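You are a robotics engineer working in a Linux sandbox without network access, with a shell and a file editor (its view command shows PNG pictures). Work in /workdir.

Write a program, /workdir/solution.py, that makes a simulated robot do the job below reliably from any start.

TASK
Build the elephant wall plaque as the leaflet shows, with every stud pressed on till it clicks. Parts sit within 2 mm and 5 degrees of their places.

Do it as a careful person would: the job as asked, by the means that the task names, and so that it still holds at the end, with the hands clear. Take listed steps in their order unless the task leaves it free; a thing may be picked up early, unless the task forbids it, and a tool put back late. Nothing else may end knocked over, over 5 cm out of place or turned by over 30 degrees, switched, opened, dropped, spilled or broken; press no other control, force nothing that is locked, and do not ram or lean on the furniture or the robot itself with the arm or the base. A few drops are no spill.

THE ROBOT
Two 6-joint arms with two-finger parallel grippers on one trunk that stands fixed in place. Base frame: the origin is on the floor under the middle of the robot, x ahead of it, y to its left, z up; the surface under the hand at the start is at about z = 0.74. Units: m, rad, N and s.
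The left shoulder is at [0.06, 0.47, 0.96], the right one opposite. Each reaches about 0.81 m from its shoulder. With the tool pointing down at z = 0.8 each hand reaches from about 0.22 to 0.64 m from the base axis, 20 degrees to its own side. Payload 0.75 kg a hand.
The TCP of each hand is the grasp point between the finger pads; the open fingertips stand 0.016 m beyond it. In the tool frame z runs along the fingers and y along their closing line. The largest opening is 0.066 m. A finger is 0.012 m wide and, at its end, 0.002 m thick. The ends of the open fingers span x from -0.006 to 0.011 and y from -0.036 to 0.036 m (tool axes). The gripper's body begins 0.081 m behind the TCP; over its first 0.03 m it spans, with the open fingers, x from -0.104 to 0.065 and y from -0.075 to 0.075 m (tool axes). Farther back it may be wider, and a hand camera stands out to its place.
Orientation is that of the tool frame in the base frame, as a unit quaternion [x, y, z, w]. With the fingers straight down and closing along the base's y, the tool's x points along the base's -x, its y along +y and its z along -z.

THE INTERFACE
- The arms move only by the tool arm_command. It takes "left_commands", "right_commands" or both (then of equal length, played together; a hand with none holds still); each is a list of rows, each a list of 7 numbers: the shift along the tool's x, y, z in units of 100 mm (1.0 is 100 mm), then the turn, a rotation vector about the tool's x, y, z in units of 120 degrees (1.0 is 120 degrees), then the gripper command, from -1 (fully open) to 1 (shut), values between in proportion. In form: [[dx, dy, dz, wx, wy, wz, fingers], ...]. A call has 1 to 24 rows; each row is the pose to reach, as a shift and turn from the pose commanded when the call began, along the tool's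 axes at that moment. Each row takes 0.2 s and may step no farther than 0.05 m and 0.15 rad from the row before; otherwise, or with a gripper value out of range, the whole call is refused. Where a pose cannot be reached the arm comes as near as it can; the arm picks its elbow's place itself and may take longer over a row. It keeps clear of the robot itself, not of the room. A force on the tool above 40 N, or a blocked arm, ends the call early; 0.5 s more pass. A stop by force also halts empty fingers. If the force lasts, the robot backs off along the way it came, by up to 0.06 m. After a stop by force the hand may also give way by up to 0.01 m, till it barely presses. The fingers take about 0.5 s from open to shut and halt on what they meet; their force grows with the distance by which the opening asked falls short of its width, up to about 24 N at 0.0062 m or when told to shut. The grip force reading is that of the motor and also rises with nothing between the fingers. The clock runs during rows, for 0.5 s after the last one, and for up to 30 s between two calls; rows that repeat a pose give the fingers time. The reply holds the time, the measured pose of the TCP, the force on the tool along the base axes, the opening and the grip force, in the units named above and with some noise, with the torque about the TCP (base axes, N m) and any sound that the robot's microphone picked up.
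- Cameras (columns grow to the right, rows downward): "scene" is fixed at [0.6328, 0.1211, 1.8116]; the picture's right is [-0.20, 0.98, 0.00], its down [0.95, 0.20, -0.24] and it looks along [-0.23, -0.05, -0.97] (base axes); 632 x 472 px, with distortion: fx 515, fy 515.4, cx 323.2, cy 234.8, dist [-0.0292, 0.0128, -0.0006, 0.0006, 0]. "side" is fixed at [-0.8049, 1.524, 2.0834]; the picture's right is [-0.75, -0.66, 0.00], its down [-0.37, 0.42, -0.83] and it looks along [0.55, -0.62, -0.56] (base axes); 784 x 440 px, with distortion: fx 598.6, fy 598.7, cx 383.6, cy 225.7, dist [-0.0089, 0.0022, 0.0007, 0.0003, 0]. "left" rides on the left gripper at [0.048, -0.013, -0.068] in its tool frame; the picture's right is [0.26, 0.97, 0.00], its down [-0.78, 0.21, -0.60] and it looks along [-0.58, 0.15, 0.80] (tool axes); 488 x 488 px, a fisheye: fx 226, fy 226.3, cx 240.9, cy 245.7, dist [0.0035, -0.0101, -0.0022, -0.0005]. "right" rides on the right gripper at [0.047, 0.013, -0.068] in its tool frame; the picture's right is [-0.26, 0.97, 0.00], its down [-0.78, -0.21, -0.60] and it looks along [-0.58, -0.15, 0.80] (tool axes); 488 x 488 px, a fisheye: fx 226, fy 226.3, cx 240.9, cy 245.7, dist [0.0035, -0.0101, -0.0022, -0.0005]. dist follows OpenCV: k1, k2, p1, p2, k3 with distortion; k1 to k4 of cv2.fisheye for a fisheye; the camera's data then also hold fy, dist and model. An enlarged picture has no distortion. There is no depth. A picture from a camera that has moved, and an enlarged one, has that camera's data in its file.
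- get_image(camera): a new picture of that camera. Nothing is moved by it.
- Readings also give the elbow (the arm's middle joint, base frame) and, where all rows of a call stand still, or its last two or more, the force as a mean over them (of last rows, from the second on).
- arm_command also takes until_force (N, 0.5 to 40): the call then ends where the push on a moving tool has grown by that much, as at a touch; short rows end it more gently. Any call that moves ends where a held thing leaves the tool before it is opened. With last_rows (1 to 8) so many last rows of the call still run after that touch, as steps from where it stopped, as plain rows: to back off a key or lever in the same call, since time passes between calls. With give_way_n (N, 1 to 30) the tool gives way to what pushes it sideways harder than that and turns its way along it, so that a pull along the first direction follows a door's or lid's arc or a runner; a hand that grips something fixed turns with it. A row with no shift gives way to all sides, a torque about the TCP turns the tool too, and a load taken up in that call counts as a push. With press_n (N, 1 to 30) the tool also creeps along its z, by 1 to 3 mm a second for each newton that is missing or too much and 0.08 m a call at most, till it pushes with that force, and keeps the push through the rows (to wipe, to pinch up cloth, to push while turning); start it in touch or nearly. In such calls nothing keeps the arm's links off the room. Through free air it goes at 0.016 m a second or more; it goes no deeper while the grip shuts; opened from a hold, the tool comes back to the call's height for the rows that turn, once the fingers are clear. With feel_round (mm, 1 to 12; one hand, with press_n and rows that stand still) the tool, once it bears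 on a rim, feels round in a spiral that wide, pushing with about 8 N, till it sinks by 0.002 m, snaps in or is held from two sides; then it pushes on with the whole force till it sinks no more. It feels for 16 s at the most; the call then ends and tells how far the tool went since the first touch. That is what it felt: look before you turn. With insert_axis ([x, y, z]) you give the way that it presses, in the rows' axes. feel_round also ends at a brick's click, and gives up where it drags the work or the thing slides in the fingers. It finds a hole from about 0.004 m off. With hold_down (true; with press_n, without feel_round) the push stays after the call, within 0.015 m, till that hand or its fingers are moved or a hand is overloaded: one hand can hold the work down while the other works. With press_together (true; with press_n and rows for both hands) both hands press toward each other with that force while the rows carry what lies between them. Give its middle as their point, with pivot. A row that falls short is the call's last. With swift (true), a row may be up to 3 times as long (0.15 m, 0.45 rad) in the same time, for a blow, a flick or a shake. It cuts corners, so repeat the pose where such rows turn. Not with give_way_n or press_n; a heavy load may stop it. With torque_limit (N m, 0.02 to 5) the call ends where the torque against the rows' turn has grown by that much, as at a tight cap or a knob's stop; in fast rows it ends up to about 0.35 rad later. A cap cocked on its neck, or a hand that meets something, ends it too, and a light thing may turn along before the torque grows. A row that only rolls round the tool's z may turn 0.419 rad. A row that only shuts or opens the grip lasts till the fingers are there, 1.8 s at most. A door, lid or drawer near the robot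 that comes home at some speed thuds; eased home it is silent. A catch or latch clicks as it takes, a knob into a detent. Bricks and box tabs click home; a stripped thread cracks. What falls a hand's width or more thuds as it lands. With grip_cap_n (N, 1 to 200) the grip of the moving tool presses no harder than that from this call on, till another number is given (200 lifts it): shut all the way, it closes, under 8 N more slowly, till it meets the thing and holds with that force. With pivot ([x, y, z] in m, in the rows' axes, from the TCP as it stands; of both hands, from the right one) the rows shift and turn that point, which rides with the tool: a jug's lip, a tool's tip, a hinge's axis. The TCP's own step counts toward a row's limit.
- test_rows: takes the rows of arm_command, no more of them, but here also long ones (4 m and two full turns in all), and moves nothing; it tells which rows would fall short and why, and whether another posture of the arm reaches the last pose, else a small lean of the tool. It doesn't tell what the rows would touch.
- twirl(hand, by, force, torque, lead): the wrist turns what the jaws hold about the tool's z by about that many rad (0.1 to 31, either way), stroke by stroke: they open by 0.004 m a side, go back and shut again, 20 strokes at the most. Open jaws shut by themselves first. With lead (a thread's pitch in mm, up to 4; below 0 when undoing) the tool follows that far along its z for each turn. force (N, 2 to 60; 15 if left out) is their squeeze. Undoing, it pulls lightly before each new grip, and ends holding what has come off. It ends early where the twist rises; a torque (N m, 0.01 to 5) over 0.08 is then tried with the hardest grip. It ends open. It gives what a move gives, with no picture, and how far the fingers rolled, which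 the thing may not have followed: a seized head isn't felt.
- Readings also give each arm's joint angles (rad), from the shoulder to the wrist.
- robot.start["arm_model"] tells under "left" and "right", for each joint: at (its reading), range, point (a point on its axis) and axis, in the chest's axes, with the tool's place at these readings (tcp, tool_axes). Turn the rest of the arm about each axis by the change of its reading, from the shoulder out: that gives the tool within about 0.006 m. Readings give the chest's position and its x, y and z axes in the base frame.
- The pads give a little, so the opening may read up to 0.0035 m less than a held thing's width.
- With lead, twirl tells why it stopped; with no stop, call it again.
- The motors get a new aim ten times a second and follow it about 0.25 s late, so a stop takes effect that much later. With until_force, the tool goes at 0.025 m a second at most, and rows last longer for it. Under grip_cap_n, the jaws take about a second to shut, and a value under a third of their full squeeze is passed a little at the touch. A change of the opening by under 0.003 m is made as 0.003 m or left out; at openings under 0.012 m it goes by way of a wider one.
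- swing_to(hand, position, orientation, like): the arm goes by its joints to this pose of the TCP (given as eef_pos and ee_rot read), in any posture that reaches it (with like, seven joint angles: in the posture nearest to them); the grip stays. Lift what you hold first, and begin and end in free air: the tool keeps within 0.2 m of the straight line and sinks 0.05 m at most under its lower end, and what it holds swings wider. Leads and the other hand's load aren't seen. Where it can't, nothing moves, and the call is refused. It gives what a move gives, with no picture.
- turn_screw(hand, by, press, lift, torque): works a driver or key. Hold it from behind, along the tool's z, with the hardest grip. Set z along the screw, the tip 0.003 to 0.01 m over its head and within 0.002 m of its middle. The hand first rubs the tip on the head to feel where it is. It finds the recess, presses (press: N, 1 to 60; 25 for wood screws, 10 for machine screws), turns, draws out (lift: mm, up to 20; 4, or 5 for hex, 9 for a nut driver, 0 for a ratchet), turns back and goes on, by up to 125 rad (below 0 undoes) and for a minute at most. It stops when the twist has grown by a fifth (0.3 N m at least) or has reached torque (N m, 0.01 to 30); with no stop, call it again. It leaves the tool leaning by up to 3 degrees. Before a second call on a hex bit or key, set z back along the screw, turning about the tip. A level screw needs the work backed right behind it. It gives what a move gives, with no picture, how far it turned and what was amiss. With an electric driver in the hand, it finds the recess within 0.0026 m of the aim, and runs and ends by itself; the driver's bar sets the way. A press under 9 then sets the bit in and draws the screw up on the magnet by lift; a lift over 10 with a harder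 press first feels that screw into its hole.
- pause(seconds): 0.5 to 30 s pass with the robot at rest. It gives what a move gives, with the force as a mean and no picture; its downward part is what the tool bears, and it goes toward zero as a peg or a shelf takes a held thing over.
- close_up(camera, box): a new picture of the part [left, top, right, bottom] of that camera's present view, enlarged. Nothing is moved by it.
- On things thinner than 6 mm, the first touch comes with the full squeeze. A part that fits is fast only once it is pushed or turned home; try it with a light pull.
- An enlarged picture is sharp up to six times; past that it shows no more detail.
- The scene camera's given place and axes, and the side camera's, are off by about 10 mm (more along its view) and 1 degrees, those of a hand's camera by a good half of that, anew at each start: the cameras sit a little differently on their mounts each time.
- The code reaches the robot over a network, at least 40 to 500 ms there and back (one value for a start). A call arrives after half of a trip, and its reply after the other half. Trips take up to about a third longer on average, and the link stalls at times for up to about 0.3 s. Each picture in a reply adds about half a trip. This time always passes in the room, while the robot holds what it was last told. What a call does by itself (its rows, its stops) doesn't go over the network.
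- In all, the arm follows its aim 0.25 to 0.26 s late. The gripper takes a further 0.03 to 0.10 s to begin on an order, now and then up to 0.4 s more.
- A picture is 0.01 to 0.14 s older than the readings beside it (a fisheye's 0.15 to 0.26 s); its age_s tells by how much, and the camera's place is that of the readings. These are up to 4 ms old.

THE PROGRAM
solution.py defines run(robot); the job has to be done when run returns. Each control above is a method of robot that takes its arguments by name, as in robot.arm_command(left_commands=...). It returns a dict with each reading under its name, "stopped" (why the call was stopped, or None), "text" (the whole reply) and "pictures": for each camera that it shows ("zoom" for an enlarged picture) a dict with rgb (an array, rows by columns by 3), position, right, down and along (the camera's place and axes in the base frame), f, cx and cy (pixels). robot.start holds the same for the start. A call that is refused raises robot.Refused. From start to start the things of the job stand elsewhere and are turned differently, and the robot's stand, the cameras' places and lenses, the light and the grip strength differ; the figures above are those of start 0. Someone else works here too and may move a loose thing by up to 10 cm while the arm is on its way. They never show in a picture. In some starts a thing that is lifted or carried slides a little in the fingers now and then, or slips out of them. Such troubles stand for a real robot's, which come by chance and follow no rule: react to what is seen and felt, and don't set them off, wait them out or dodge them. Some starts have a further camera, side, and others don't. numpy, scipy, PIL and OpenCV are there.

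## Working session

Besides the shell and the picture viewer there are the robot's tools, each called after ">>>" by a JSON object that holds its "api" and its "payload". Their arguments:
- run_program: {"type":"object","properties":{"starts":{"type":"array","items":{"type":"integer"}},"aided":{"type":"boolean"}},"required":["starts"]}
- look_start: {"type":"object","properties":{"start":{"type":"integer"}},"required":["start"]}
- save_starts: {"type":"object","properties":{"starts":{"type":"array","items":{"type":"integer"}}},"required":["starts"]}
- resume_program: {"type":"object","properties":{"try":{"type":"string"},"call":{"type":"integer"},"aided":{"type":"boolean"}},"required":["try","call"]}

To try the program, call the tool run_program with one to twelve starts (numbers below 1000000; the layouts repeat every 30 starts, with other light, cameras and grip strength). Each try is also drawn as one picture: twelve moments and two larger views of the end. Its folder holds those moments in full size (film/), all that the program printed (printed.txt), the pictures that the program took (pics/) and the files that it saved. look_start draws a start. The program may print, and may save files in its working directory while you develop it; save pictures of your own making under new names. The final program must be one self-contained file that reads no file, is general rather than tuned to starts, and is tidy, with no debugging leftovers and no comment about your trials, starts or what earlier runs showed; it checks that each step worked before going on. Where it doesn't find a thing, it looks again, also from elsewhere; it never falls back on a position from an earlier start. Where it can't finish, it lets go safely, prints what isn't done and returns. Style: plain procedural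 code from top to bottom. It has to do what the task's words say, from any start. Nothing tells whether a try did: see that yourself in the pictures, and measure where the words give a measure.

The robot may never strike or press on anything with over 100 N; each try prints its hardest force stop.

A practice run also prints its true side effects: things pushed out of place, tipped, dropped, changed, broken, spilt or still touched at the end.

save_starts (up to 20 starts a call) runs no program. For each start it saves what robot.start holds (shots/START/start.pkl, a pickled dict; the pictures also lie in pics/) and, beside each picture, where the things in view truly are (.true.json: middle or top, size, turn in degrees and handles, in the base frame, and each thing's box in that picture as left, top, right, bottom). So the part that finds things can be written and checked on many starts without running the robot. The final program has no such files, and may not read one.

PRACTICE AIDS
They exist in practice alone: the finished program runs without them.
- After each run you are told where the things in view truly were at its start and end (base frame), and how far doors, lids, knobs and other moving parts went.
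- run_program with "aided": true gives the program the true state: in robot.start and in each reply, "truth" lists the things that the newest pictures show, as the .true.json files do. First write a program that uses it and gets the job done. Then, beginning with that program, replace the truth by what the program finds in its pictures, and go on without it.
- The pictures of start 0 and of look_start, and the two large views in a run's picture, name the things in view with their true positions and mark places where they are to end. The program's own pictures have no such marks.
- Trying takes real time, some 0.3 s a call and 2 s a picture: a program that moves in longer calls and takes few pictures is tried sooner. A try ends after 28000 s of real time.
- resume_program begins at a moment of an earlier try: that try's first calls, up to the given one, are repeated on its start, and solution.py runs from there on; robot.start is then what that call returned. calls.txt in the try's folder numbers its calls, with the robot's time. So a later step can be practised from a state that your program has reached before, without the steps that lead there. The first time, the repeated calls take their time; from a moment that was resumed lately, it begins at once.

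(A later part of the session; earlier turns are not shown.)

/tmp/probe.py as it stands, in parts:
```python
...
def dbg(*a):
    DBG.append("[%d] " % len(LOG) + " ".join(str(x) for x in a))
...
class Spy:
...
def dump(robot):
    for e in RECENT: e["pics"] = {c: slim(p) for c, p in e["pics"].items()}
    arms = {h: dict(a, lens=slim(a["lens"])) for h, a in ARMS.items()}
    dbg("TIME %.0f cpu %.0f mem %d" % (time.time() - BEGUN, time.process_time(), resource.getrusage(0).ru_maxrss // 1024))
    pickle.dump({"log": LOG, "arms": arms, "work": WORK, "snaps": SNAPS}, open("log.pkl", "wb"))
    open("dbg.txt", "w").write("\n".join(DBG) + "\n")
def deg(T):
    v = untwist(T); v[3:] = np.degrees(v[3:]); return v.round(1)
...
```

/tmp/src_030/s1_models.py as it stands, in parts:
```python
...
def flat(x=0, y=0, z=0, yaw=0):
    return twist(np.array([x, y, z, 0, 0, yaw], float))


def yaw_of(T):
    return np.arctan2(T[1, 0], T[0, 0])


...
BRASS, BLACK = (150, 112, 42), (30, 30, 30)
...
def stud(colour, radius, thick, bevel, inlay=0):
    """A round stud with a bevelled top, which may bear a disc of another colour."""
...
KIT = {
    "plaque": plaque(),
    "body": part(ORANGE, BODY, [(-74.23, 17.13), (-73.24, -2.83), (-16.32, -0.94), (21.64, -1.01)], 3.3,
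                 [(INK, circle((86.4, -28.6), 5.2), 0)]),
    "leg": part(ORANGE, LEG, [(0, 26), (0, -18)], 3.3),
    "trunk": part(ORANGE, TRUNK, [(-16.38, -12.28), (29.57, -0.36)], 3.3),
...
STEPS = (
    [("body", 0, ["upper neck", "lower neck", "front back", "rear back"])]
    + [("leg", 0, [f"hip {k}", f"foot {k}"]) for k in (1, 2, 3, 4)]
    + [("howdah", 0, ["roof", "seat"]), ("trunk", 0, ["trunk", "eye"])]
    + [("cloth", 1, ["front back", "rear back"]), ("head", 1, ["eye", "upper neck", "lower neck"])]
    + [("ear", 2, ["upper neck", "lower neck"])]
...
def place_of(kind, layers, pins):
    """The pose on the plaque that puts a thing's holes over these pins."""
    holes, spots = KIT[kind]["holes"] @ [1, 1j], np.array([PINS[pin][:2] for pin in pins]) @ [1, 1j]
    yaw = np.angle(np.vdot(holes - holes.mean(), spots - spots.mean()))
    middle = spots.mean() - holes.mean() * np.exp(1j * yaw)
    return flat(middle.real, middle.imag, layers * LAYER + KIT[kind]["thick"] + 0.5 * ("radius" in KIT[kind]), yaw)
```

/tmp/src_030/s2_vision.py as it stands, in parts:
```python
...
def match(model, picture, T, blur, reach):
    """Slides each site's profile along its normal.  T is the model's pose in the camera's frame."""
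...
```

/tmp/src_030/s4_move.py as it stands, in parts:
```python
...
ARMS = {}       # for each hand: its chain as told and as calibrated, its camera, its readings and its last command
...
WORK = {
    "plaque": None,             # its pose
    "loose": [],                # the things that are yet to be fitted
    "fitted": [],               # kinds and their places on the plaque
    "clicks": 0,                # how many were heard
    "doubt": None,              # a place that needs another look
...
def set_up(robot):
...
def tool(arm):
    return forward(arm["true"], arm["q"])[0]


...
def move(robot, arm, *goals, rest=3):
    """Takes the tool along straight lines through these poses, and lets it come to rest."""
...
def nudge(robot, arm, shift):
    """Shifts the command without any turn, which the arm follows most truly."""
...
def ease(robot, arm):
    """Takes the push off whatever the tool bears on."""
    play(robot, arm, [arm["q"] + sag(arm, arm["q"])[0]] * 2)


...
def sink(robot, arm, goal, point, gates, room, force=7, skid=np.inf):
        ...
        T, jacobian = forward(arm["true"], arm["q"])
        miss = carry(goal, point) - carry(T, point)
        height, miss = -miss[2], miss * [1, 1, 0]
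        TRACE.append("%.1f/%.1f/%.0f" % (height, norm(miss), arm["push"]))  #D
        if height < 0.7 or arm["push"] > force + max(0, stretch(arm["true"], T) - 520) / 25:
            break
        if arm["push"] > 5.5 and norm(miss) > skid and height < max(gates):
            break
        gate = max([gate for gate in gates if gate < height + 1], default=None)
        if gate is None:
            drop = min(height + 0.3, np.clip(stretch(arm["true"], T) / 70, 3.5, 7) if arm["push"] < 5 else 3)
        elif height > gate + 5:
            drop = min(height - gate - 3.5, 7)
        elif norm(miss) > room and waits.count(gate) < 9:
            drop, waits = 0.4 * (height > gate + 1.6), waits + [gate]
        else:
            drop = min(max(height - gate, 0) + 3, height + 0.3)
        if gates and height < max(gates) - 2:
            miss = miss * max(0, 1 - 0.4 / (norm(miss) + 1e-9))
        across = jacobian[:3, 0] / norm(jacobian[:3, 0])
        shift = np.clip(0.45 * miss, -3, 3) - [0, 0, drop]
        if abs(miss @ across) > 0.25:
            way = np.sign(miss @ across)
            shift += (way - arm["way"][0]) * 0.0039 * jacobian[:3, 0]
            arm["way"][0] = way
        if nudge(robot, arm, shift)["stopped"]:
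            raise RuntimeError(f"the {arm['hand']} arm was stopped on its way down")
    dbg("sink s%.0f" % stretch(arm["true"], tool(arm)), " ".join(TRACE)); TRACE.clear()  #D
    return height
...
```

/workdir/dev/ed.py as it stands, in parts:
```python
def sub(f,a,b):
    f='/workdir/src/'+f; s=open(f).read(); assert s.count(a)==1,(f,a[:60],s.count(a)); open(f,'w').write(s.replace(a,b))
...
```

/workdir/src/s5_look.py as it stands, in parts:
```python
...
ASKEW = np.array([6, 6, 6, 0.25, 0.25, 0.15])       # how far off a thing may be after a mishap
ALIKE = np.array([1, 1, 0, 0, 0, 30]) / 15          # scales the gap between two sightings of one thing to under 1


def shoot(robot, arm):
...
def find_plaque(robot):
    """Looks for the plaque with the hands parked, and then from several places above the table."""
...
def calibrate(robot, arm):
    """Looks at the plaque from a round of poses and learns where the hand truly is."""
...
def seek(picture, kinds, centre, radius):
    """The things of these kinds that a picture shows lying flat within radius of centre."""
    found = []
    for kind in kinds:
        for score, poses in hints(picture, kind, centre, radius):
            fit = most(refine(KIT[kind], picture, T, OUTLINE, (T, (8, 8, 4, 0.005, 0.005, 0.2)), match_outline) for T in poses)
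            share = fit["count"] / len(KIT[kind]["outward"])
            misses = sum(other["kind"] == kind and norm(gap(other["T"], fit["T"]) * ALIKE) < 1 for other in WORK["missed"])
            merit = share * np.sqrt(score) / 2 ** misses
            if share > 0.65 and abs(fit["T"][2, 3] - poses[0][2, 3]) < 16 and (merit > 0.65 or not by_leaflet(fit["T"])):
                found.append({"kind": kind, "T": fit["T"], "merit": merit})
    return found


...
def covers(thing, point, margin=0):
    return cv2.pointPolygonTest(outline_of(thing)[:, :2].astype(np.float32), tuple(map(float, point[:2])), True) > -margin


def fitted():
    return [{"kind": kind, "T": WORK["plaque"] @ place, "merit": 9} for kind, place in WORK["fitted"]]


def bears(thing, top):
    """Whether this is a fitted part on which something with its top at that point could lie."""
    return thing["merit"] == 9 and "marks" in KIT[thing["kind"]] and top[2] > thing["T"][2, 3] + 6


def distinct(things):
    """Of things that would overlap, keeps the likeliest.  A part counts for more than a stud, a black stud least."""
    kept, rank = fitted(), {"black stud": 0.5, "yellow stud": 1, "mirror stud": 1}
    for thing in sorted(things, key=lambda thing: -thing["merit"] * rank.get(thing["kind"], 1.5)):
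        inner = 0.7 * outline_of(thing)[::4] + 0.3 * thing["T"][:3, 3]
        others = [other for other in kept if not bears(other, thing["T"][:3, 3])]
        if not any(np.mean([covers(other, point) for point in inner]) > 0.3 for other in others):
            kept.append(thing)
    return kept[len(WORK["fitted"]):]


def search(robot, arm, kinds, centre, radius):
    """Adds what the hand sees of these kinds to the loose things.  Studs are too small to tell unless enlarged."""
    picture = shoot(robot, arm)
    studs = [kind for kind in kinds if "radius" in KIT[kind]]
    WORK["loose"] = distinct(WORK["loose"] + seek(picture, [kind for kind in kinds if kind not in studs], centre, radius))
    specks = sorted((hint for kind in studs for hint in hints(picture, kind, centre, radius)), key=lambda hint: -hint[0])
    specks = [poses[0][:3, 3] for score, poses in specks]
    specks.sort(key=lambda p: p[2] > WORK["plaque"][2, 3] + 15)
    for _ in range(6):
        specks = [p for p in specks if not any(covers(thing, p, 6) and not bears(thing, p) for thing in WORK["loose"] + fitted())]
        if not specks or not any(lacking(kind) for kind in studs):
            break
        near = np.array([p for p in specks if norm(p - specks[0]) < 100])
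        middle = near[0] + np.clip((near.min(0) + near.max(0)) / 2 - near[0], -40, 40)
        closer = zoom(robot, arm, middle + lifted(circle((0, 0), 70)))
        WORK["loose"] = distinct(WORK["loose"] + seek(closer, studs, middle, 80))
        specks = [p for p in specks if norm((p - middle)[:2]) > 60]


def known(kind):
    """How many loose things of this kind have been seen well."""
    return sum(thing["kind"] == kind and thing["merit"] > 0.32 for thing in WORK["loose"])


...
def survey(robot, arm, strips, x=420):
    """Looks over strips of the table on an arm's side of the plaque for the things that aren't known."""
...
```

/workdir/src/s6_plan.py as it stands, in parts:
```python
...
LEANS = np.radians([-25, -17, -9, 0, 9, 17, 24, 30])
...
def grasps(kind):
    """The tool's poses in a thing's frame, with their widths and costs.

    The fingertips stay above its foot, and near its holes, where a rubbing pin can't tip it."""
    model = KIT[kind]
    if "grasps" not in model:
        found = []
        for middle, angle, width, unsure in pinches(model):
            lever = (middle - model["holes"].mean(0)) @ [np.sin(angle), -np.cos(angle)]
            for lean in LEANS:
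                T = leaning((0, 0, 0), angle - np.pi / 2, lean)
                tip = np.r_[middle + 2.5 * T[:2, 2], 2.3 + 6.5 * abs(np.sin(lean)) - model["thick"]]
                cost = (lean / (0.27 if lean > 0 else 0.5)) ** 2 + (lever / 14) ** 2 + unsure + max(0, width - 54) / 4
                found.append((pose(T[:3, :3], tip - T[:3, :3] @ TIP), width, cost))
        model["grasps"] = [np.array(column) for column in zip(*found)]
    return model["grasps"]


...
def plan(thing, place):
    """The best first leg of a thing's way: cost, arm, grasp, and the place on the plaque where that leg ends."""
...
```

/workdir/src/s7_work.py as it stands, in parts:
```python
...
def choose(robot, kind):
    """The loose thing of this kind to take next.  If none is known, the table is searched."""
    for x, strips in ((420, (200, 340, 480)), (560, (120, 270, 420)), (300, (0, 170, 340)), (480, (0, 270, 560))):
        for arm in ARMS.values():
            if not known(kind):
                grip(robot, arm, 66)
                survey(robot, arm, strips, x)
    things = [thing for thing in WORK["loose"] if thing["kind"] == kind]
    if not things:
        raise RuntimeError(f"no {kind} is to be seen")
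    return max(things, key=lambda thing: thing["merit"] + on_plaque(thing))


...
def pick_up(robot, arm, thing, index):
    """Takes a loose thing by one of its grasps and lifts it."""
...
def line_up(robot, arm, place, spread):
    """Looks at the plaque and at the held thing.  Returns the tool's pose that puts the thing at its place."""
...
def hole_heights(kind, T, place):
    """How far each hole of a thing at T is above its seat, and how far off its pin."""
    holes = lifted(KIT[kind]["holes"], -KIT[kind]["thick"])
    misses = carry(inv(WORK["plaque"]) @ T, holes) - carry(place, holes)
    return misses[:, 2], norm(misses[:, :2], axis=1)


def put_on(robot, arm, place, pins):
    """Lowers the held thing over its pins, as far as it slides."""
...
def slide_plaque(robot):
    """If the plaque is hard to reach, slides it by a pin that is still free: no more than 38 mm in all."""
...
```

View /tmp/a.png

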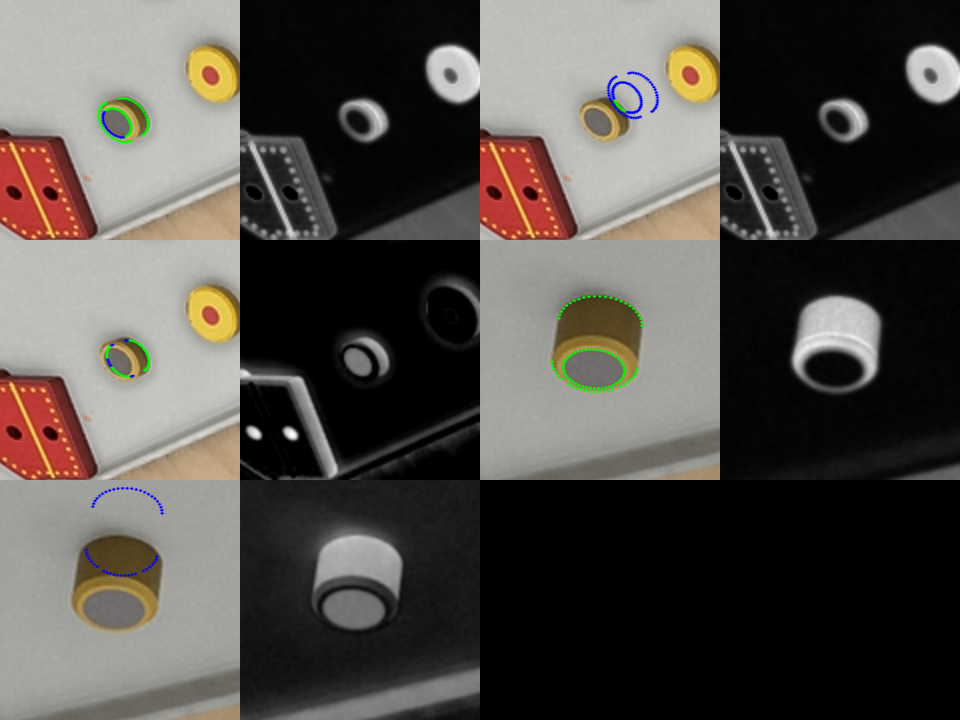

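```bash
cd /workdir/dev; cat > e_.py <<'EOF'
from ed import *
sub("s5_look.py", '''            merit = share * np.sqrt(score) / 2 ** misses
''', '''            merit = share * np.sqrt(score) / 2 ** misses * (0.55 if KIT[kind]["colour"] == BLACK else 1)
''')
sub("s5_look.py", '''    """The things of these kinds that a picture shows lying flat within radius of centre."""''',
 '''    """The things of these kinds that a picture shows lying flat within radius of centre.  Shadows pass for black."""''')
sub("s5_look.py", '''A part counts for more than a stud, a black stud least."""
    kept, rank = fitted(), {"black stud": 0.5, "yellow stud": 1, "mirror stud": 1}
    for thing in sorted(things, key=lambda thing: -thing["merit"] * rank.get(thing["kind"], 1.5)):''',
'''A part counts for more than a stud."""
    kept = fitted()
    for thing in sorted(things, key=lambda thing: -thing["merit"] * (1.5 if "marks" in KIT[thing["kind"]] else 1)):''')
sub("s5_look.py", '''        specks = [p for p in specks if not any(covers(thing, p, 6) and not bears(thing, p) for thing in WORK["loose"] + fitted())]
''', '''        seen = [thing for thing in WORK["loose"] + fitted() if thing["merit"] > WELL_SEEN]
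        specks = [p for p in specks if not any(covers(thing, p, 6) and not bears(thing, p) for thing in seen)]
''')
sub("s5_look.py", '''thing["merit"] > 0.32 for''', '''thing["merit"] > WELL_SEEN for''')
sub("s5_look.py", '''# scales the gap between two sightings of one thing to under 1
''', '''# scales the gap between two sightings of one thing to under 1
WELL_SEEN = 0.32                                    # a sighting of less merit is only a guess
''')
sub("s7_work.py", '''    if not things:
        raise''', '''    if not things:
        WORK["loose"] = []
        raise''')
EOF
python e_.py; cd ..; for s in 0 37 43; do echo == $s; grep -B6 -A4 "TROUBLE.*left the tool" runs/030_start$s/dbg.txt | grep -v "TIME\|STOPPED\|plaque [0-9]" | cut -c1-170; done; echo == 19; W=200 sh dev/w.sh 030_start19 85 330 m
```

```text
== 0
[280] PLAN leg right 4.0 -9.0 [117.3 -88.   10.   -0.   -0.  -90. ] at [0. 7.] -89
[285] measure leg outline 92 1.00 [-0.1  1.4  3.1 -0.2  0.3  0.3] lines 222 0.98 [-0.2  1.5  2.4  0.3  0.1  0.2]
[288] measure leg outline 89 0.97 [-0.1 -0.2  0.5 -0.3  0.2  0.1] lines 219 0.97 [-0.2 -0.1  0.   0.   0.  -0. ]
[291] sink s370 15.4/0.9/3 12.8/1.0/4 6.6/1.6/3 0.6/0.6/3
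[292] picked leg left 0.6 width 21.1/21.7
[293] TROUBLE the right arm didn't get to its goal (stopped in row 5 (right hand): the held thing left the tool; the commanded pose is now the measured one)
[299] look round [ 333.47 -245.63  749.31] ear0.91 tru0.90 how0.86 hea0.85 clo0.84 leg0.77 leg0.75 yel0.77 yel0.73 yel0.72 mir0.64 mir0.64 yel0.62 mir0.56 mir0.51 mir0.45
[299] PLAN leg right 4.3 -9.0 [117.3 -88.   10.   -0.   -0.  -90. ] at [ 0. 15.] -89
[302] measure leg outline 91 0.99 [-0.7  0.5  3.  -0.1  0.3 -0.1] lines 218 0.96 [-0.8  0.5  2.5  0.2  0.1 -0.2]
== 37
[592] measure cloth outline 96 1.00 [-2.   1.3 -2.7 -0.3  0.1 -0.1] lines 525 0.77 [-2.1  1.9 -3.3 -0.2  0.1 -0.1]
[595] measure cloth outline 96 1.00 [ 0.1 -0.5  0.4  0.1 -0.  -0. ] lines 555 0.81 [0.1 0.  0.1 0.  0.  0. ]
[602] sink s557 16.3/0.3/3 14.4/1.6/3 13.8/2.1/2 11.9/1.1/2 9.0/2.1/2 5.5/0.2/1 4.0/0.2/3 -0.9/0.7/3
[603] picked cloth left -0.9 width 59.5/59.3
[604] TROUBLE the left arm didn't get to its goal (stopped in row 5 (left hand): the held thing left the tool; the commanded pose is now the measured one)
[610] look round [692.45 369.82 752.98] ear0.88 hea0.83 clo0.83 yel0.84 yel0.83 yel0.77 yel0.77 mir0.68 mir0.61 mir0.57 mir0.52 mir0.48 bla0.91
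[610] PLAN cloth left 6.5 24.000000000000004 final at [ 0. -0.] -89
[613] measure cloth outline 96 1.00 [-0.3  1.3 -3.3 -0.4  0.   0. ] lines 553 0.81 [-0.3  1.7 -3.9 -0.1  0.1  0. ]
[616] measure cloth outline 96 1.00 [-0.1 -0.1  0.2 -0.3 -0.1 -0. ] lines 529 0.77 [-0.1  0.2 -0.1 -0.1  0.   0. ]
== 43
[546] measure head outline 93 1.00 [-0.3  0.   1.   0.1  0.1 -0.7] lines 416 0.98 [-0.2 -0.2  0.6  0.   0.1 -0.5]
[549] measure head outline 93 1.00 [-0.1  0.2  0.1  0.   0.1 -0.2] lines 415 0.98 [-0.   0.1 -0.2 -0.   0.  -0. ]
[554] sink s327 15.5/1.5/4 11.3/1.6/3 11.3/1.4/2 7.1/0.6/3 1.6/1.5/4 -0.4/1.8/4
[555] picked head left -0.4 width 56.8/57.3
[556] TROUBLE the left arm didn't get to its goal (stopped in row 5 (left hand): the held thing left the tool; the commanded pose is now the measured one)
[562] look round [409.83 394.24 759.72] ear0.84 hea0.74 yel0.85 yel0.83 yel0.80 yel0.76 mir0.73 mir0.71 mir0.69 mir0.60 mir0.56 bla0.91
[562] PLAN head left 2.5 -17.0 final at [-9. -0.] 3
[566] measure head outline 93 1.00 [-1.   0.7  0.8 -0.1  0.1 -0.3] lines 410 0.97 [-1.   0.6  0.4 -0.1  0.2 -0.2]
[569] measure head outline 93 1.00 [ 0.3  0.   0.2 -0.1  0.1 -0.2] lines 416 0.98 [ 0.2 -0.1 -0.   0.   0.  -0. ]
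== 19
[86] survey right 480 bod0.98 tru0.92 ear0.92 how0.87 hea0.85 clo0.82 leg0.81 leg0.80 leg0.80 leg0.80 yel0.85 yel0.84 yel0.84 yel0.79 mir0.71 mir0.70 mir0.70 mir0.58 mir0.54 bla0.86
[86] PLAN body left inf -25.0 final at [-64.   2.] 178
[91] measure body outline 159 0.61 [-0.1 -0.7  0.1  0.4  0.1  0.3] lines 491 0.78 [-0.2 -0.6 -1.1 -0.2 -0.3  0.3]
[95] sink s250 14.3/1.6/4 7.5/1.5/4 6.9/0.8/3 0.6/0.3/6
[112] drag [60.  0. -0.]6 [60. -0. -0.]12 [59. -0.  0.]3 [54. -0.  0.]3 [50. -1.  0.]4 [47. -1.  0.]3 [42. -1. -0.]3 [39. -1.  0.]3 [35. -1.  0.]3 [32. -1.  0.]3 [28. -0.  0.]4 [24. -0. -0.]3 [20. -0.
[117] drag [-12.   0.  -0.]4 [-13.   0.   1.]2 [-12.  -0.   0.]3 [-11.  -0.   0.]0 [-6.  0. -0.]1 [-2.  1. -1.]2
[123] look round [297.01 451.16 748.78] bod1.11 ear0.92 tru0.91 how0.87 clo0.82 leg0.81 leg0.80 leg0.80 leg0.80 hea0.74 yel0.85 yel0.84 yel0.84 yel0.79 mir0.71 mir0.70 mir0.70 mir0.58 mir0.54 bla0.86
[123] PLAN body left 1.6 -9.0 final at [-43.   1.] 4
[127] measure body outline 159 0.89 [ 0.5 -0.1 -0.2 -0.1 -0.5 -0.1] lines 355 0.81 [ 0.4 -0.2 -0.8 -0.1 -0.3  0. ]
[131] measure body outline 178 0.90 [-0.2  0.1  0.7 -0.3 -0.2 -0.1] lines 493 0.99 [-0.1 -0.   0.  -0.  -0.  -0. ]
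[135] sink s232 17.0/2.3/3 12.5/1.0/3 6.6/1.2/3 2.8/0.3/4 -1.0/0.6/3
[136] picked body left -1.0 width 54.0/54.8
[140] measure body outline 158 0.85 [-0.3 -0.   0.4 -0.3 -0.1  0.1] lines 464 0.97 [-0.3 -0.2 -0.4 -0.1  0.1  0.1]
[144] measure body outline 161 0.87 [ 0.1  0.1  0.1 -0.2  0.1 -0.1] lines 459 0.96 [ 0.1 -0.1 -0.4  0.   0.3 -0.1]
[148] measure body outline 164 0.88 [-0.   0.2  0.8 -0.3 -0.1  0. ] lines 463 0.97 [-0.   0.   0.2  0.   0.1 -0. ]
[148] lined up [ 1.1  0.1 44.7  0.4  0.3 -0.2]
[171] sink s447 45.0/1.1/2 41.3/2.1/2 41.1/3.3/2 40.9/3.8/1 39.5/2.3/-0 38.4/1.9/0 36.6/0.7/-0 36.5/0.9/-2 36.5/0.9/-0 36.5/1.2/-2 36.7/1.2/-1 36.8/0.3/1 35.8/0.7/3 33.2/0.7/4 32.7/0.7/4 32.0/0.8/4 31
[172] wriggle [-0.3   0.2  -0.51] 5.0
[182] sink s447 28.9/1.1/5 28.8/1.0/6 28.8/0.9/7 28.7/0.9/6 28.7/0.9/6 28.7/0.9/6 28.7/0.9/6 28.7/0.9/6 28.7/0.9/6 28.7/0.9/7 28.6/0.9/11
[186] measure body outline 159 0.82 [ 0.1 -0.2 -5.4  0.3  9.8 -0.6] lines 478 0.98 [ 0.  -0.4 -6.   0.6 10.  -0.7]
[186] STUCK [36.1  35.55 26.15 19.85] [ 1.5 -0.1 23.3  1.1  9.5  0.1]
[190] measure body outline 101 0.42 [ 0.6 -1.4 -4.2  0.   9.9 -2. ] lines 622 0.95 [-0.1 -1.2 -9.4 -0.8 13.6 -1.7]
[190] lined up [ 2.4  0.4 25.4 -1.4 13.7 -0.7]
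[194] measure body outline 98 0.37 [ 0.  -1.7 -2.9 -2.8  8.7 -2.3] lines 166 0.26 [ 0.5 -1.8 -3.  -3.6  9.1 -2.2]
[194] TROUBLE the body has slipped
[197] STOPPED stopped in row 16 (left hand): the held thing left the tool; the commanded pose is now the measured one
[197] TROUBLE the left arm didn't get to its goal (stopped in row 16 (left hand): the held thing left the tool; the commanded pose is now the measured one)
[202] look round [385.42   7.78 748.89] ear0.92 tru0.91 bod0.88 how0.87 clo0.82 leg0.81 leg0.80 leg0.80 leg0.80 hea0.74 yel0.85 yel0.84 yel0.84 yel0.79 mir0.71 mir0.70 mir0.70 mir0.58 mir0.54 bla0.86
[202] PLAN body left 0.8 -9.0 final at [-36.   1.] -176
[208] measure body outline 101 0.36 [-1.  -0.6 -0.3 -0.1 -0.7 -0.9] lines 165 0.24 [-0.6 -1.9  2.8 -0.1 -0.3 -1. ]
[208] TROUBLE the body isn't where it was
[214] look round [382.55  45.27 748.89] ear0.92 tru0.91 how0.87 clo0.82 leg0.81 leg0.80 leg0.80 leg0.80 hea0.74 yel0.85 yel0.84 yel0.84 yel0.79 mir0.71 mir0.70 mir0.70 bod0.46 mir0.58 mir0.54 bla0.86
[214] PLAN body left 1.2 0.0 final at [-46.   0.] 4
[218] measure body outline 102 0.64 [ 0.2  0.8  2.9 -0.1  0.1 -0.1] lines 375 0.93 [  0.1   2.7   2.4 -17.3   0.6   0. ]
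[221] measure body outline 129 0.89 [ 0.2  0.1  1.  -0.1 -0.5 -0. ] lines 365 0.97 [ 0.  -0.1  0.  -0.2 -0.1 -0. ]
[231] sink s492 18.3/2.1/-4 17.8/4.4/-2 15.0/3.9/-0 13.5/2.4/0 13.1/1.9/1 11.5/0.8/-1 11.0/1.5/2 10.3/0.8/1 7.7/1.0/3 1.4/1.0/4 -0.1/0.1/4
[232] picked body left -0.1 width 54.0/54.1
[236] measure body outline 158 0.85 [ 0.   0.3  0.8 -0.4 -0.3  0. ] lines 462 0.97 [-0.2  0.1  0.1 -0.2 -0.2  0. ]
[242] seek plaque [524, 496, 250, 176, 106, 99]
[247] measure body outline 155 0.84 [ 0.1  0.3  0.2 -0.6  0.1  0. ] lines 445 0.94 [-0.1  0.1 -0.5 -0.2  0.4  0.1]
[251] measure body outline 158 0.86 [ 0.2  0.3  0.9  0.1 -0.4  0.1] lines 451 0.96 [ 0.1  0.1  0.1 -0.  -0.   0.1]
[251] lined up [ 1.5 -0.8 43.9 -0.  -0.1  0.1]
[269] sink s534 43.8/1.7/1 41.3/0.8/0 40.4/1.0/1 39.6/1.0/1 39.6/0.9/1 39.7/0.8/0 39.0/0.9/0 39.2/0.9/1 39.2/0.9/0 38.8/1.3/2 38.8/1.6/2 38.0/4.2/2 33.6/2.8/5 33.5/2.9/6 33.5/2.8/5 33.4/2.7/6 31.9/0.5
[273] measure body outline 162 0.89 [ 0.5 -0.5 -5.4 -0.2  9.3 -1. ] lines 459 0.98 [ 0.3 -0.7 -6.2 -0.4  9.7 -1. ]
[273] STUCK [37.11 36.73 28.06 22.26] [ 1.6 -0.3 25.5  0.7  8.8 -0.5]
[277] measure body outline 159 0.86 [ 0.1  0.   0.2 -0.2  0.1 -0.1] lines 454 0.97 [-0.  -0.1 -0.3  0.   0.1 -0.1]
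[277] lined up [-0.2  1.5 42.7  0.1  0.2 -0. ]
[294] sink s523 42.9/1.5/2 41.4/1.6/2 39.0/1.3/1 38.8/1.1/2 38.7/1.1/2 37.4/1.4/2 36.7/1.3/2 36.4/1.1/2 36.2/0.8/2 34.8/0.7/2 33.9/0.5/2 28.1/0.1/3 26.7/0.4/5 25.7/0.4/8 19.9/0.1/4 12.7/0.0/5 5.3/0.2/
[299] measure body outline 160 0.93 [ 0.5  0.5  1.1 -0.4 -0.3 -0. ] lines 339 0.80 [ 0.5  0.3  0.4 -0.6  0.1 -0. ]
[299] CHECK body [0.32 0.52 0.39 0.32] [0.52 0.52 0.51 0.51]
[299] PLAN leg right 3.5 -9.0 [117.3 -88.   10.    0.    0.  -60. ] at [0. 7.] -89
[303] measure leg outline 88 0.96 [ 2.6  1.5  2.  -0.2  0.1 -0.7] lines 221 0.98 [ 2.6  1.8  0.8  0.3  0.  -0.7]
[306] measure leg outline 92 1.00 [-0.1 -0.1  1.  -0.3  0.1 -0. ] lines 222 0.98 [-0.1  0.  -0.   0.1 -0.   0. ]
[310] sink s372 16.6/1.5/3 12.0/1.2/3 6.3/0.6/4 0.8/0.8/2 0.0/0.8/4
[311] picked leg left 0.0 width 21.1/21.7
[314] measure leg outline 80 0.87 [-0.3 -0.4  1.2 -1.   0.5 -0. ] lines 218 0.96 [-0.2 -0.3  0.   0.2 -0.1  0.2]
[317] measure leg outline 78 0.85 [-0.1 -0.   0.9 -0.9 -0.6 -0.2] lines 218 0.96 [ 0.  -0.  -0.1 -0.   0.   0. ]
[324] sink s482 14.2/0.5/3 9.0/1.9/2 6.4/3.3/2 5.0/3.6/2 2.6/1.3/2 2.3/1.8/3 0.3/1.4/5
[327] PLAN leg left 0.4 0.0 final at [0. 5.] -89
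```

```bash
cd /workdir; python - <<'EOF'
import glob,re,collections
n=collections.Counter(); st=collections.Counter(); wr=collections.Counter(); push=collections.Counter()
for d in sorted(glob.glob("runs/029*")+glob.glob("runs/030*")):
    kind=None
    for l in open(d+"/dbg.txt"):
        m=re.match(r"\[\d+\] PLAN (\w+)(?: stud)? (\w+) .*",l)
        if m:
            kind=m[1]; plan=l.strip()
            if "final" in l: n[kind]+=1
        if "STUCK" in l:
            st[kind]+=1
            if kind not in("yellow","mirror","black"): print(d[5:],kind,l.strip()[:110],"|",plan[plan.index("PLAN")+5:])
        if "wriggle" in l: wr[kind]+=1
        if "push on" in l: push[kind]+=1
for k in n: print(k,n[k],"stuck",st[k],"wriggle",wr[k],"push",push[k])
EOF
```

```text
029_start16 body [152] STUCK [36.31 36.18 30.42 26.58] [ 1.1 -0.7 28.7  0.1  5.8 -0.5] | body left 2.1 -25.0 final at [-47.   0.] 4
029_start18 trunk [686] STUCK [12.42 16.23] [-0.5 -0.2 14.3  4.  -3.7  0.2] | trunk right 1.2 -25.0 final at [-18.   6.] -86
029_start4 leg [353] STUCK [2.28 6.81] [ 0.1  0.5  4.9 -5.9  2.  -0.4] | leg right 5.0 -17.0 final at [0. 6.] 91
029_start4 leg [417] STUCK [9.22 5.67] [-0.2 -0.4  7.1  4.6  0.4  0.4] | leg right 3.1 9.0 final at [ 1. -5.] -89
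029_start6 ear [635] STUCK [17.59 17.13] [-0.3  1.6 17.4  1.3 -0.2  0.2] | ear left 1.1 -25.0 final at [-10.  -1.] 6
029_start6 ear [662] STUCK [7.59 7.83] [ 0.2 -0.1  7.6 -0.7  1.  -2.2] | ear left 1.1 -25.0 final at [-10.  -1.] 6
029_start9 trunk [633] STUCK [15.56 23.74] [-1.1 -2.1 19.7 11.1 -7.4  0.4] | trunk left 0.1 0.0 final at [ 18. -20.] -133
029_start9 trunk [649] STUCK [16.89 18.66] [-0.1 -0.  17.7  1.6 -1.8 -1.2] | trunk left 0.1 0.0 final at [ 18. -20.] -133
030_start0 body [123] STUCK [25.73 25.42 21.74 19.27] [ 0.2 -0.2 20.7  0.7  3.7  0.2] | body left 1.6 9.0 final at [-40.   1.] -176
030_start12 body [159] STUCK [24.04 24.07 20.86 18.73] [ 0.3 -0.1 19.9 -0.2  3.2 -0.3] | body left 1.4 0.0 final at [-41.   1.] 4
030_start14 ear [645] STUCK [5.31 3.43] [ 0.1 -0.4  4.3  5.4  0.3 -0.3] | ear left 0.1 -9.0 final at [ 0. -0.] 94
030_start15 leg [356] STUCK [9.48 4.88] [-0.3 -0.6  6.7  6.   1.   1.3] | leg left 0.6 -17.0 final at [0. 9.] -89
030_start19 body [186] STUCK [36.1  35.55 26.15 19.85] [ 1.5 -0.1 23.3  1.1  9.5  0.1] | body left 1.6 -9.0 final at [-43.   1.] 4
030_start19 body [273] STUCK [37.11 36.73 28.06 22.26] [ 1.6 -0.3 25.5  0.7  8.8 -0.5] | body left 1.2 0.0 final at [-46.   0.] 4
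030_start33 body [129] STUCK [27.82 27.52 22.49 19.12] [ 0.3  0.1 21.   0.6  5.1  0. ] | body left 3.4 -9.0 final at [-36.   1.] -176
030_start33 body [174] STUCK [26.08 25.79 27.51 28.63] [-0.2  1.1 28.   1.  -1.7  1.1] | body left 3.4 -9.0 final at [-36.   1.] -176
030_start35 body [145] STUCK [36.43 36.15 27.46 21.65] [ 1.5 -0.2 24.8  0.4  8.8 -0.4] | body left 0.7 -9.0 final at [-43.   1.] 4
030_start35 body [175] STUCK [17.42 17.49 14.06 11.78] [ 0.2  0.2 13.1 -0.4  3.4 -0. ] | body left 0.7 -9.0 final at [-43.   1.] 4
030_start37 body [117] STUCK [36.55 36.49 31.   27.34] [ 0.4  1.1 29.4 -0.1  5.5  0.3] | body left 1.5 -25.0 final at [-37.   1.] -176
030_start37 leg [240] STUCK [2.66 7.22] [ 0.1  0.6  5.3 -5.9  0.4  0.1] | leg left 0.6 -9.0 final at [ 0. -0.] 91
030_start43 head [603] STUCK [ 7.87 10.03  9.36] [-0.2 -0.3  8.5  2.2 -4.3 -0. ] | head left 2.5 -17.0 final at [-9. -0.] 3
body 29 stuck 10 wriggle 3 push 3
leg 82 stuck 4 wriggle 2 push 3
howdah 21 stuck 0 wriggle 1 push 0
trunk 22 stuck 3 wriggle 0 push 1
cloth 21 stuck 0 wriggle 0 push 0
head 22 stuck 1 wriggle 1 push 1
ear 21 stuck 3 wriggle 5 push 0
yellow 78 stuck 5 wriggle 8 push 76
mirror 100 stuck 14 wriggle 17 push 95
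black 18 stuck 1 wriggle 2 push 18
```

```bash
cd /workdir; python - <<'EOF'
import glob,re,collections
for d in sorted(glob.glob("runs/029*")+glob.glob("runs/030*")):
    kind=None; L=[l.strip() for l in open(d+"/dbg.txt")]
    for k,l in enumerate(L):
        m=re.match(r"\[\d+\] PLAN (\w+)(?: stud)? (\w+) .*",l)
        if m: kind=m[1]
        if kind=="body" and " sink " in l and "lined up" in "".join(L[k-2:k]):
            steps=[tuple(map(float,s.split("/"))) for s in l.split()[3:]]
            near=" ".join("%.1f/%.1f/%.0f"%s for s in steps if 30<s[0]<39.3)
            nxt=next(x for x in L[k:] if "STUCK" in x or "CHECK" in x or "TROUBLE" in x)
            print(d[7:],l.split()[2],near[-150:],"=>",nxt.split("]",1)[1][:22])
EOF
```

```text
9_start10 s506 38.0/1.4/1 37.7/1.0/0 36.0/0.2/1 35.5/0.6/2 34.6/0.5/3 33.1/0.4/3 =>  CHECK body [0.26 0.32
9_start11 s537 38.5/1.4/0 36.0/0.7/-1 35.8/0.4/-0 35.7/0.3/2 34.2/0.3/3 =>  CHECK body [0.44 0.39
9_start16 s532 38.7/0.9/2 37.7/0.7/1 37.4/0.9/1 37.3/0.8/1 37.2/0.8/1 36.8/0.7/1 36.9/1.0/2 37.0/1.0/1 34.8/0.9/2 33.6/0.5/3 32.2/1.0/7 32.1/1.1/9 =>  STUCK [36.31 36.18 30
9_start16 s515 37.2/1.5/0 36.4/1.3/-1 36.3/1.2/0 36.3/1.2/0 36.3/1.1/0 36.3/1.1/0 36.3/1.0/-1 36.4/1.1/0 36.4/1.1/-0 36.2/0.9/3 34.2/0.5/3 =>  CHECK body [0.41 0.42
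9_start18 s508 37.1/0.2/0 37.2/0.8/2 35.9/0.9/1 34.3/0.9/2 34.0/0.7/2 33.8/0.3/2 =>  CHECK body [0.35 0.32
9_start2 s490 39.2/2.7/2 37.0/0.7/2 36.8/0.6/0 35.0/0.4/0 34.9/0.4/2 34.0/0.6/4 =>  CHECK body [0.21 0.38
9_start4 s503 38.3/0.9/2 38.1/1.0/2 37.5/1.2/2 37.5/1.3/2 36.6/1.3/3 36.4/1.3/2 35.9/0.6/3 34.0/0.5/3 =>  CHECK body [0.2  0.39
9_start6 s453 7/0.3/1 36.5/0.6/2 36.3/0.4/2 34.6/0.7/3 32.7/0.6/4 32.5/0.6/4 32.3/0.7/5 32.1/1.1/4 31.8/1.1/4 31.6/1.1/4 31.2/1.2/2 30.7/1.1/2 30.3/1.2/3 30.2/1.2/3 =>  CHECK body [0.27 0.45
9_start9 s440 4/1.6/2 36.1/1.6/0 36.0/1.4/1 35.9/1.4/0 32.9/1.4/2 32.2/1.4/0 31.2/1.0/2 30.8/0.8/2 30.7/0.7/2 30.7/0.7/2 30.3/0.7/1 30.4/0.6/2 30.4/0.6/2 30.4/0.5/1 =>  CHECK body [0.36 0.28
0_start0 s507 38.3/2.0/1 36.3/0.2/0 34.9/0.0/1 33.9/0.3/2 =>  STUCK [25.73 25.42 21
0_start12 s519 39.2/0.7/1 39.0/0.3/2 36.6/0.7/4 36.3/0.6/3 36.1/0.5/4 34.4/1.1/5 33.5/0.9/3 31.7/0.7/2 31.6/0.7/2 31.4/0.6/2 =>  STUCK [24.04 24.07 20
0_start14 s464 38.2/1.2/0 37.1/0.4/1 36.8/0.5/2 34.6/1.0/2 32.9/0.5/3 =>  CHECK body [0.21 0.33
0_start15 s491 37.4/0.5/1 37.0/1.0/1 35.8/0.3/-0 35.8/0.8/3 34.1/1.0/4 33.4/1.0/4 33.2/1.0/3 33.0/1.0/2 31.9/0.4/3 =>  CHECK body [0.35 0.32
0_start19 s447 1.2/-2 36.7/1.2/-1 36.8/0.3/1 35.8/0.7/3 33.2/0.7/4 32.7/0.7/4 32.0/0.8/4 31.5/0.8/4 31.4/0.6/4 31.2/0.7/4 30.9/0.7/4 30.6/0.7/4 30.4/0.7/4 30.3/0.7/4 =>  STUCK [36.1  35.55 26
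0_start19 s534 39.0/0.9/0 39.2/0.9/1 39.2/0.9/0 38.8/1.3/2 38.8/1.6/2 38.0/4.2/2 33.6/2.8/5 33.5/2.9/6 33.5/2.8/5 33.4/2.7/6 31.9/0.5/3 31.6/0.4/7 30.7/0.7/11 =>  STUCK [37.11 36.73 28
0_start19 s523 39.0/1.3/1 38.8/1.1/2 38.7/1.1/2 37.4/1.4/2 36.7/1.3/2 36.4/1.1/2 36.2/0.8/2 34.8/0.7/2 33.9/0.5/2 =>  CHECK body [0.32 0.52
0_start31 s483 39.1/2.0/1 37.4/0.8/0 37.2/0.6/-0 36.1/0.3/-0 35.2/0.2/2 34.5/0.3/2 33.7/0.4/3 =>  CHECK body [0.45 0.49
0_start33 s533 37.4/0.6/0 35.8/0.5/2 35.6/0.6/3 34.1/0.7/4 33.9/0.6/4 33.3/0.7/3 32.9/0.7/3 32.4/0.7/4 31.5/0.7/4 30.8/0.5/4 =>  STUCK [27.82 27.52 22
0_start33 s496 31.0/1.3/-2 31.1/1.3/-0 31.2/1.3/-0 31.3/1.3/0 31.3/1.3/1 31.3/1.3/1 31.6/1.2/0 31.6/1.3/2 31.6/1.3/1 31.4/2.5/6 30.1/4.6/8 =>  STUCK [26.08 25.79 27
0_start33 s490 5/0.6/0 37.8/1.8/4 37.5/1.8/3 35.0/0.5/2 33.5/0.7/3 33.3/0.7/2 33.2/0.8/3 32.7/0.9/2 32.1/1.0/2 31.7/1.0/2 31.0/0.9/2 30.8/0.8/2 30.7/0.8/2 30.7/0.8/1 =>  CHECK body [0.42 0.36
0_start35 s485 34.5/0.6/4 32.7/0.5/4 =>  STUCK [36.43 36.15 27
0_start35 s457 36.5/1.5/4 36.3/1.5/3 33.9/0.6/2 =>  STUCK [17.42 17.49 14
0_start37 s501 38.6/0.4/1 37.3/0.4/2 35.3/0.5/5 33.5/0.5/5 33.2/0.6/13 =>  STUCK [36.55 36.49 31
0_start37 s510 35.8/0.3/5 33.6/0.2/5 =>  CHECK body [0.27 0.27
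0_start4 s451 38.4/0.9/1 37.2/0.8/2 35.5/0.9/3 33.7/0.7/3 32.3/0.8/2 31.8/0.7/4 31.7/0.6/4 31.5/0.7/3 30.6/0.7/4 30.3/1.0/3 =>  CHECK body [0.35 0.41
0_start43 s498 38.5/2.4/3 36.7/0.6/1 36.2/0.8/4 35.9/0.6/2 34.3/0.2/2 =>  CHECK body [0.33 0.33
0_start8 s542 38.4/1.9/-0 37.0/0.4/-0 36.9/1.2/1 34.6/0.2/0 34.4/0.3/1 30.8/0.9/4 30.6/0.9/3 30.3/0.9/4 =>  CHECK body [0.45 0.43
```

```bash
cd /workdir/dev; cat > e_.py <<'EOF'
from ed import *
sub("s4_move.py", '''        gate = max([gate for gate in gates if gate < height + 1], default=None)
''', '''        if gates and height < max(gates) - 2:
            miss = miss * max(0, 1 - 0.4 / (norm(miss) + 1e-9))
        gate = max([gate for gate in gates if gate < height + 1], default=None)
''')
sub("s4_move.py", '''        if gates and height < max(gates) - 2:
            miss = miss * max(0, 1 - 0.4 / (norm(miss) + 1e-9))
        across''', '''        across''')
sub("s6_plan.py", '''(middle - model["holes"].mean(0)) @''', '''(middle - model.get("hold", model["holes"].mean(0))) @''')
EOF
python e_.py; cat > x_.py <<'EOF'
KIT["body"]["hold"] = np.array([-68, 5])
def run(robot):
    robot = Spy(robot)
    try:
        set_up(robot); del STEPS[1:]
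        WORK["plaque"] = find_plaque(robot)
        arm = ARMS["left"]; calibrate(robot, arm); survey(robot, arm, (340, 480)); slide_plaque(robot)
        kind, layers, pins = STEPS[0]; place = place_of(kind, layers, pins)
        thing = choose(robot, kind); cost, arm, index, end = plan(thing, place)
        dbg("PLAN", kind, arm["hand"], "%.1f" % cost, np.degrees(LEANS[index % len(LEANS)]), "final" if end is place else deg(end), "at", grasps(kind)[0][index][:2, 3].round())
        pick_up(robot, arm, thing, index)
        for k in range(4):
            put_on(robot, arm, place, pins)
            ease(robot, arm); goal = line_up(robot, arm, place, 1.5)
            dbg("CHECK", *hole_heights(kind, tool(arm) @ arm["load"], place))
            if k < 3:
                for _ in range(9): nudge(robot, arm, np.array([0, 0, 6.]))
                move(robot, arm, flat(-20, 40 * (k - 1), 20) @ tool(arm))
    except BaseException as e:
        import traceback; dbg("TROUBLE", e); print(traceback.format_exc()[-200:])
    finally:
        dump(robot)
EOF
sh mk.sh x_.py; python - <<'EOF'
from util import *
KIT["body"]["hold"]=np.array([-68,5]); P,W,C=grasps("body")
for k in np.argsort(C)[:60]:
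    if k%8==3: print(P[k][:2,3].round(),"%.0f"%np.degrees(yaw_of(P[k])),"w %.1f c %.1f"%(W[k],C[k]))
EOF
```

```text
[-70.   2.] 178 w 46.0 c 0.3
[-73.   2.] -2 w 46.0 c 0.3
[-74.   2.] -170 w 46.0 c 0.7
[-78.   1.] 13 w 45.9 c 1.0
[-75.   2.] -167 w 45.9 c 1.0
[-78.   1.] 14 w 45.8 c 1.4
[-43.   1.] -176 w 54.1 c 2.9
[-46.   0.] 4 w 54.1 c 2.9
[-43.   1.] -175 w 54.2 c 3.1
[-44.  -0.] 14 w 55.1 c 3.7
```

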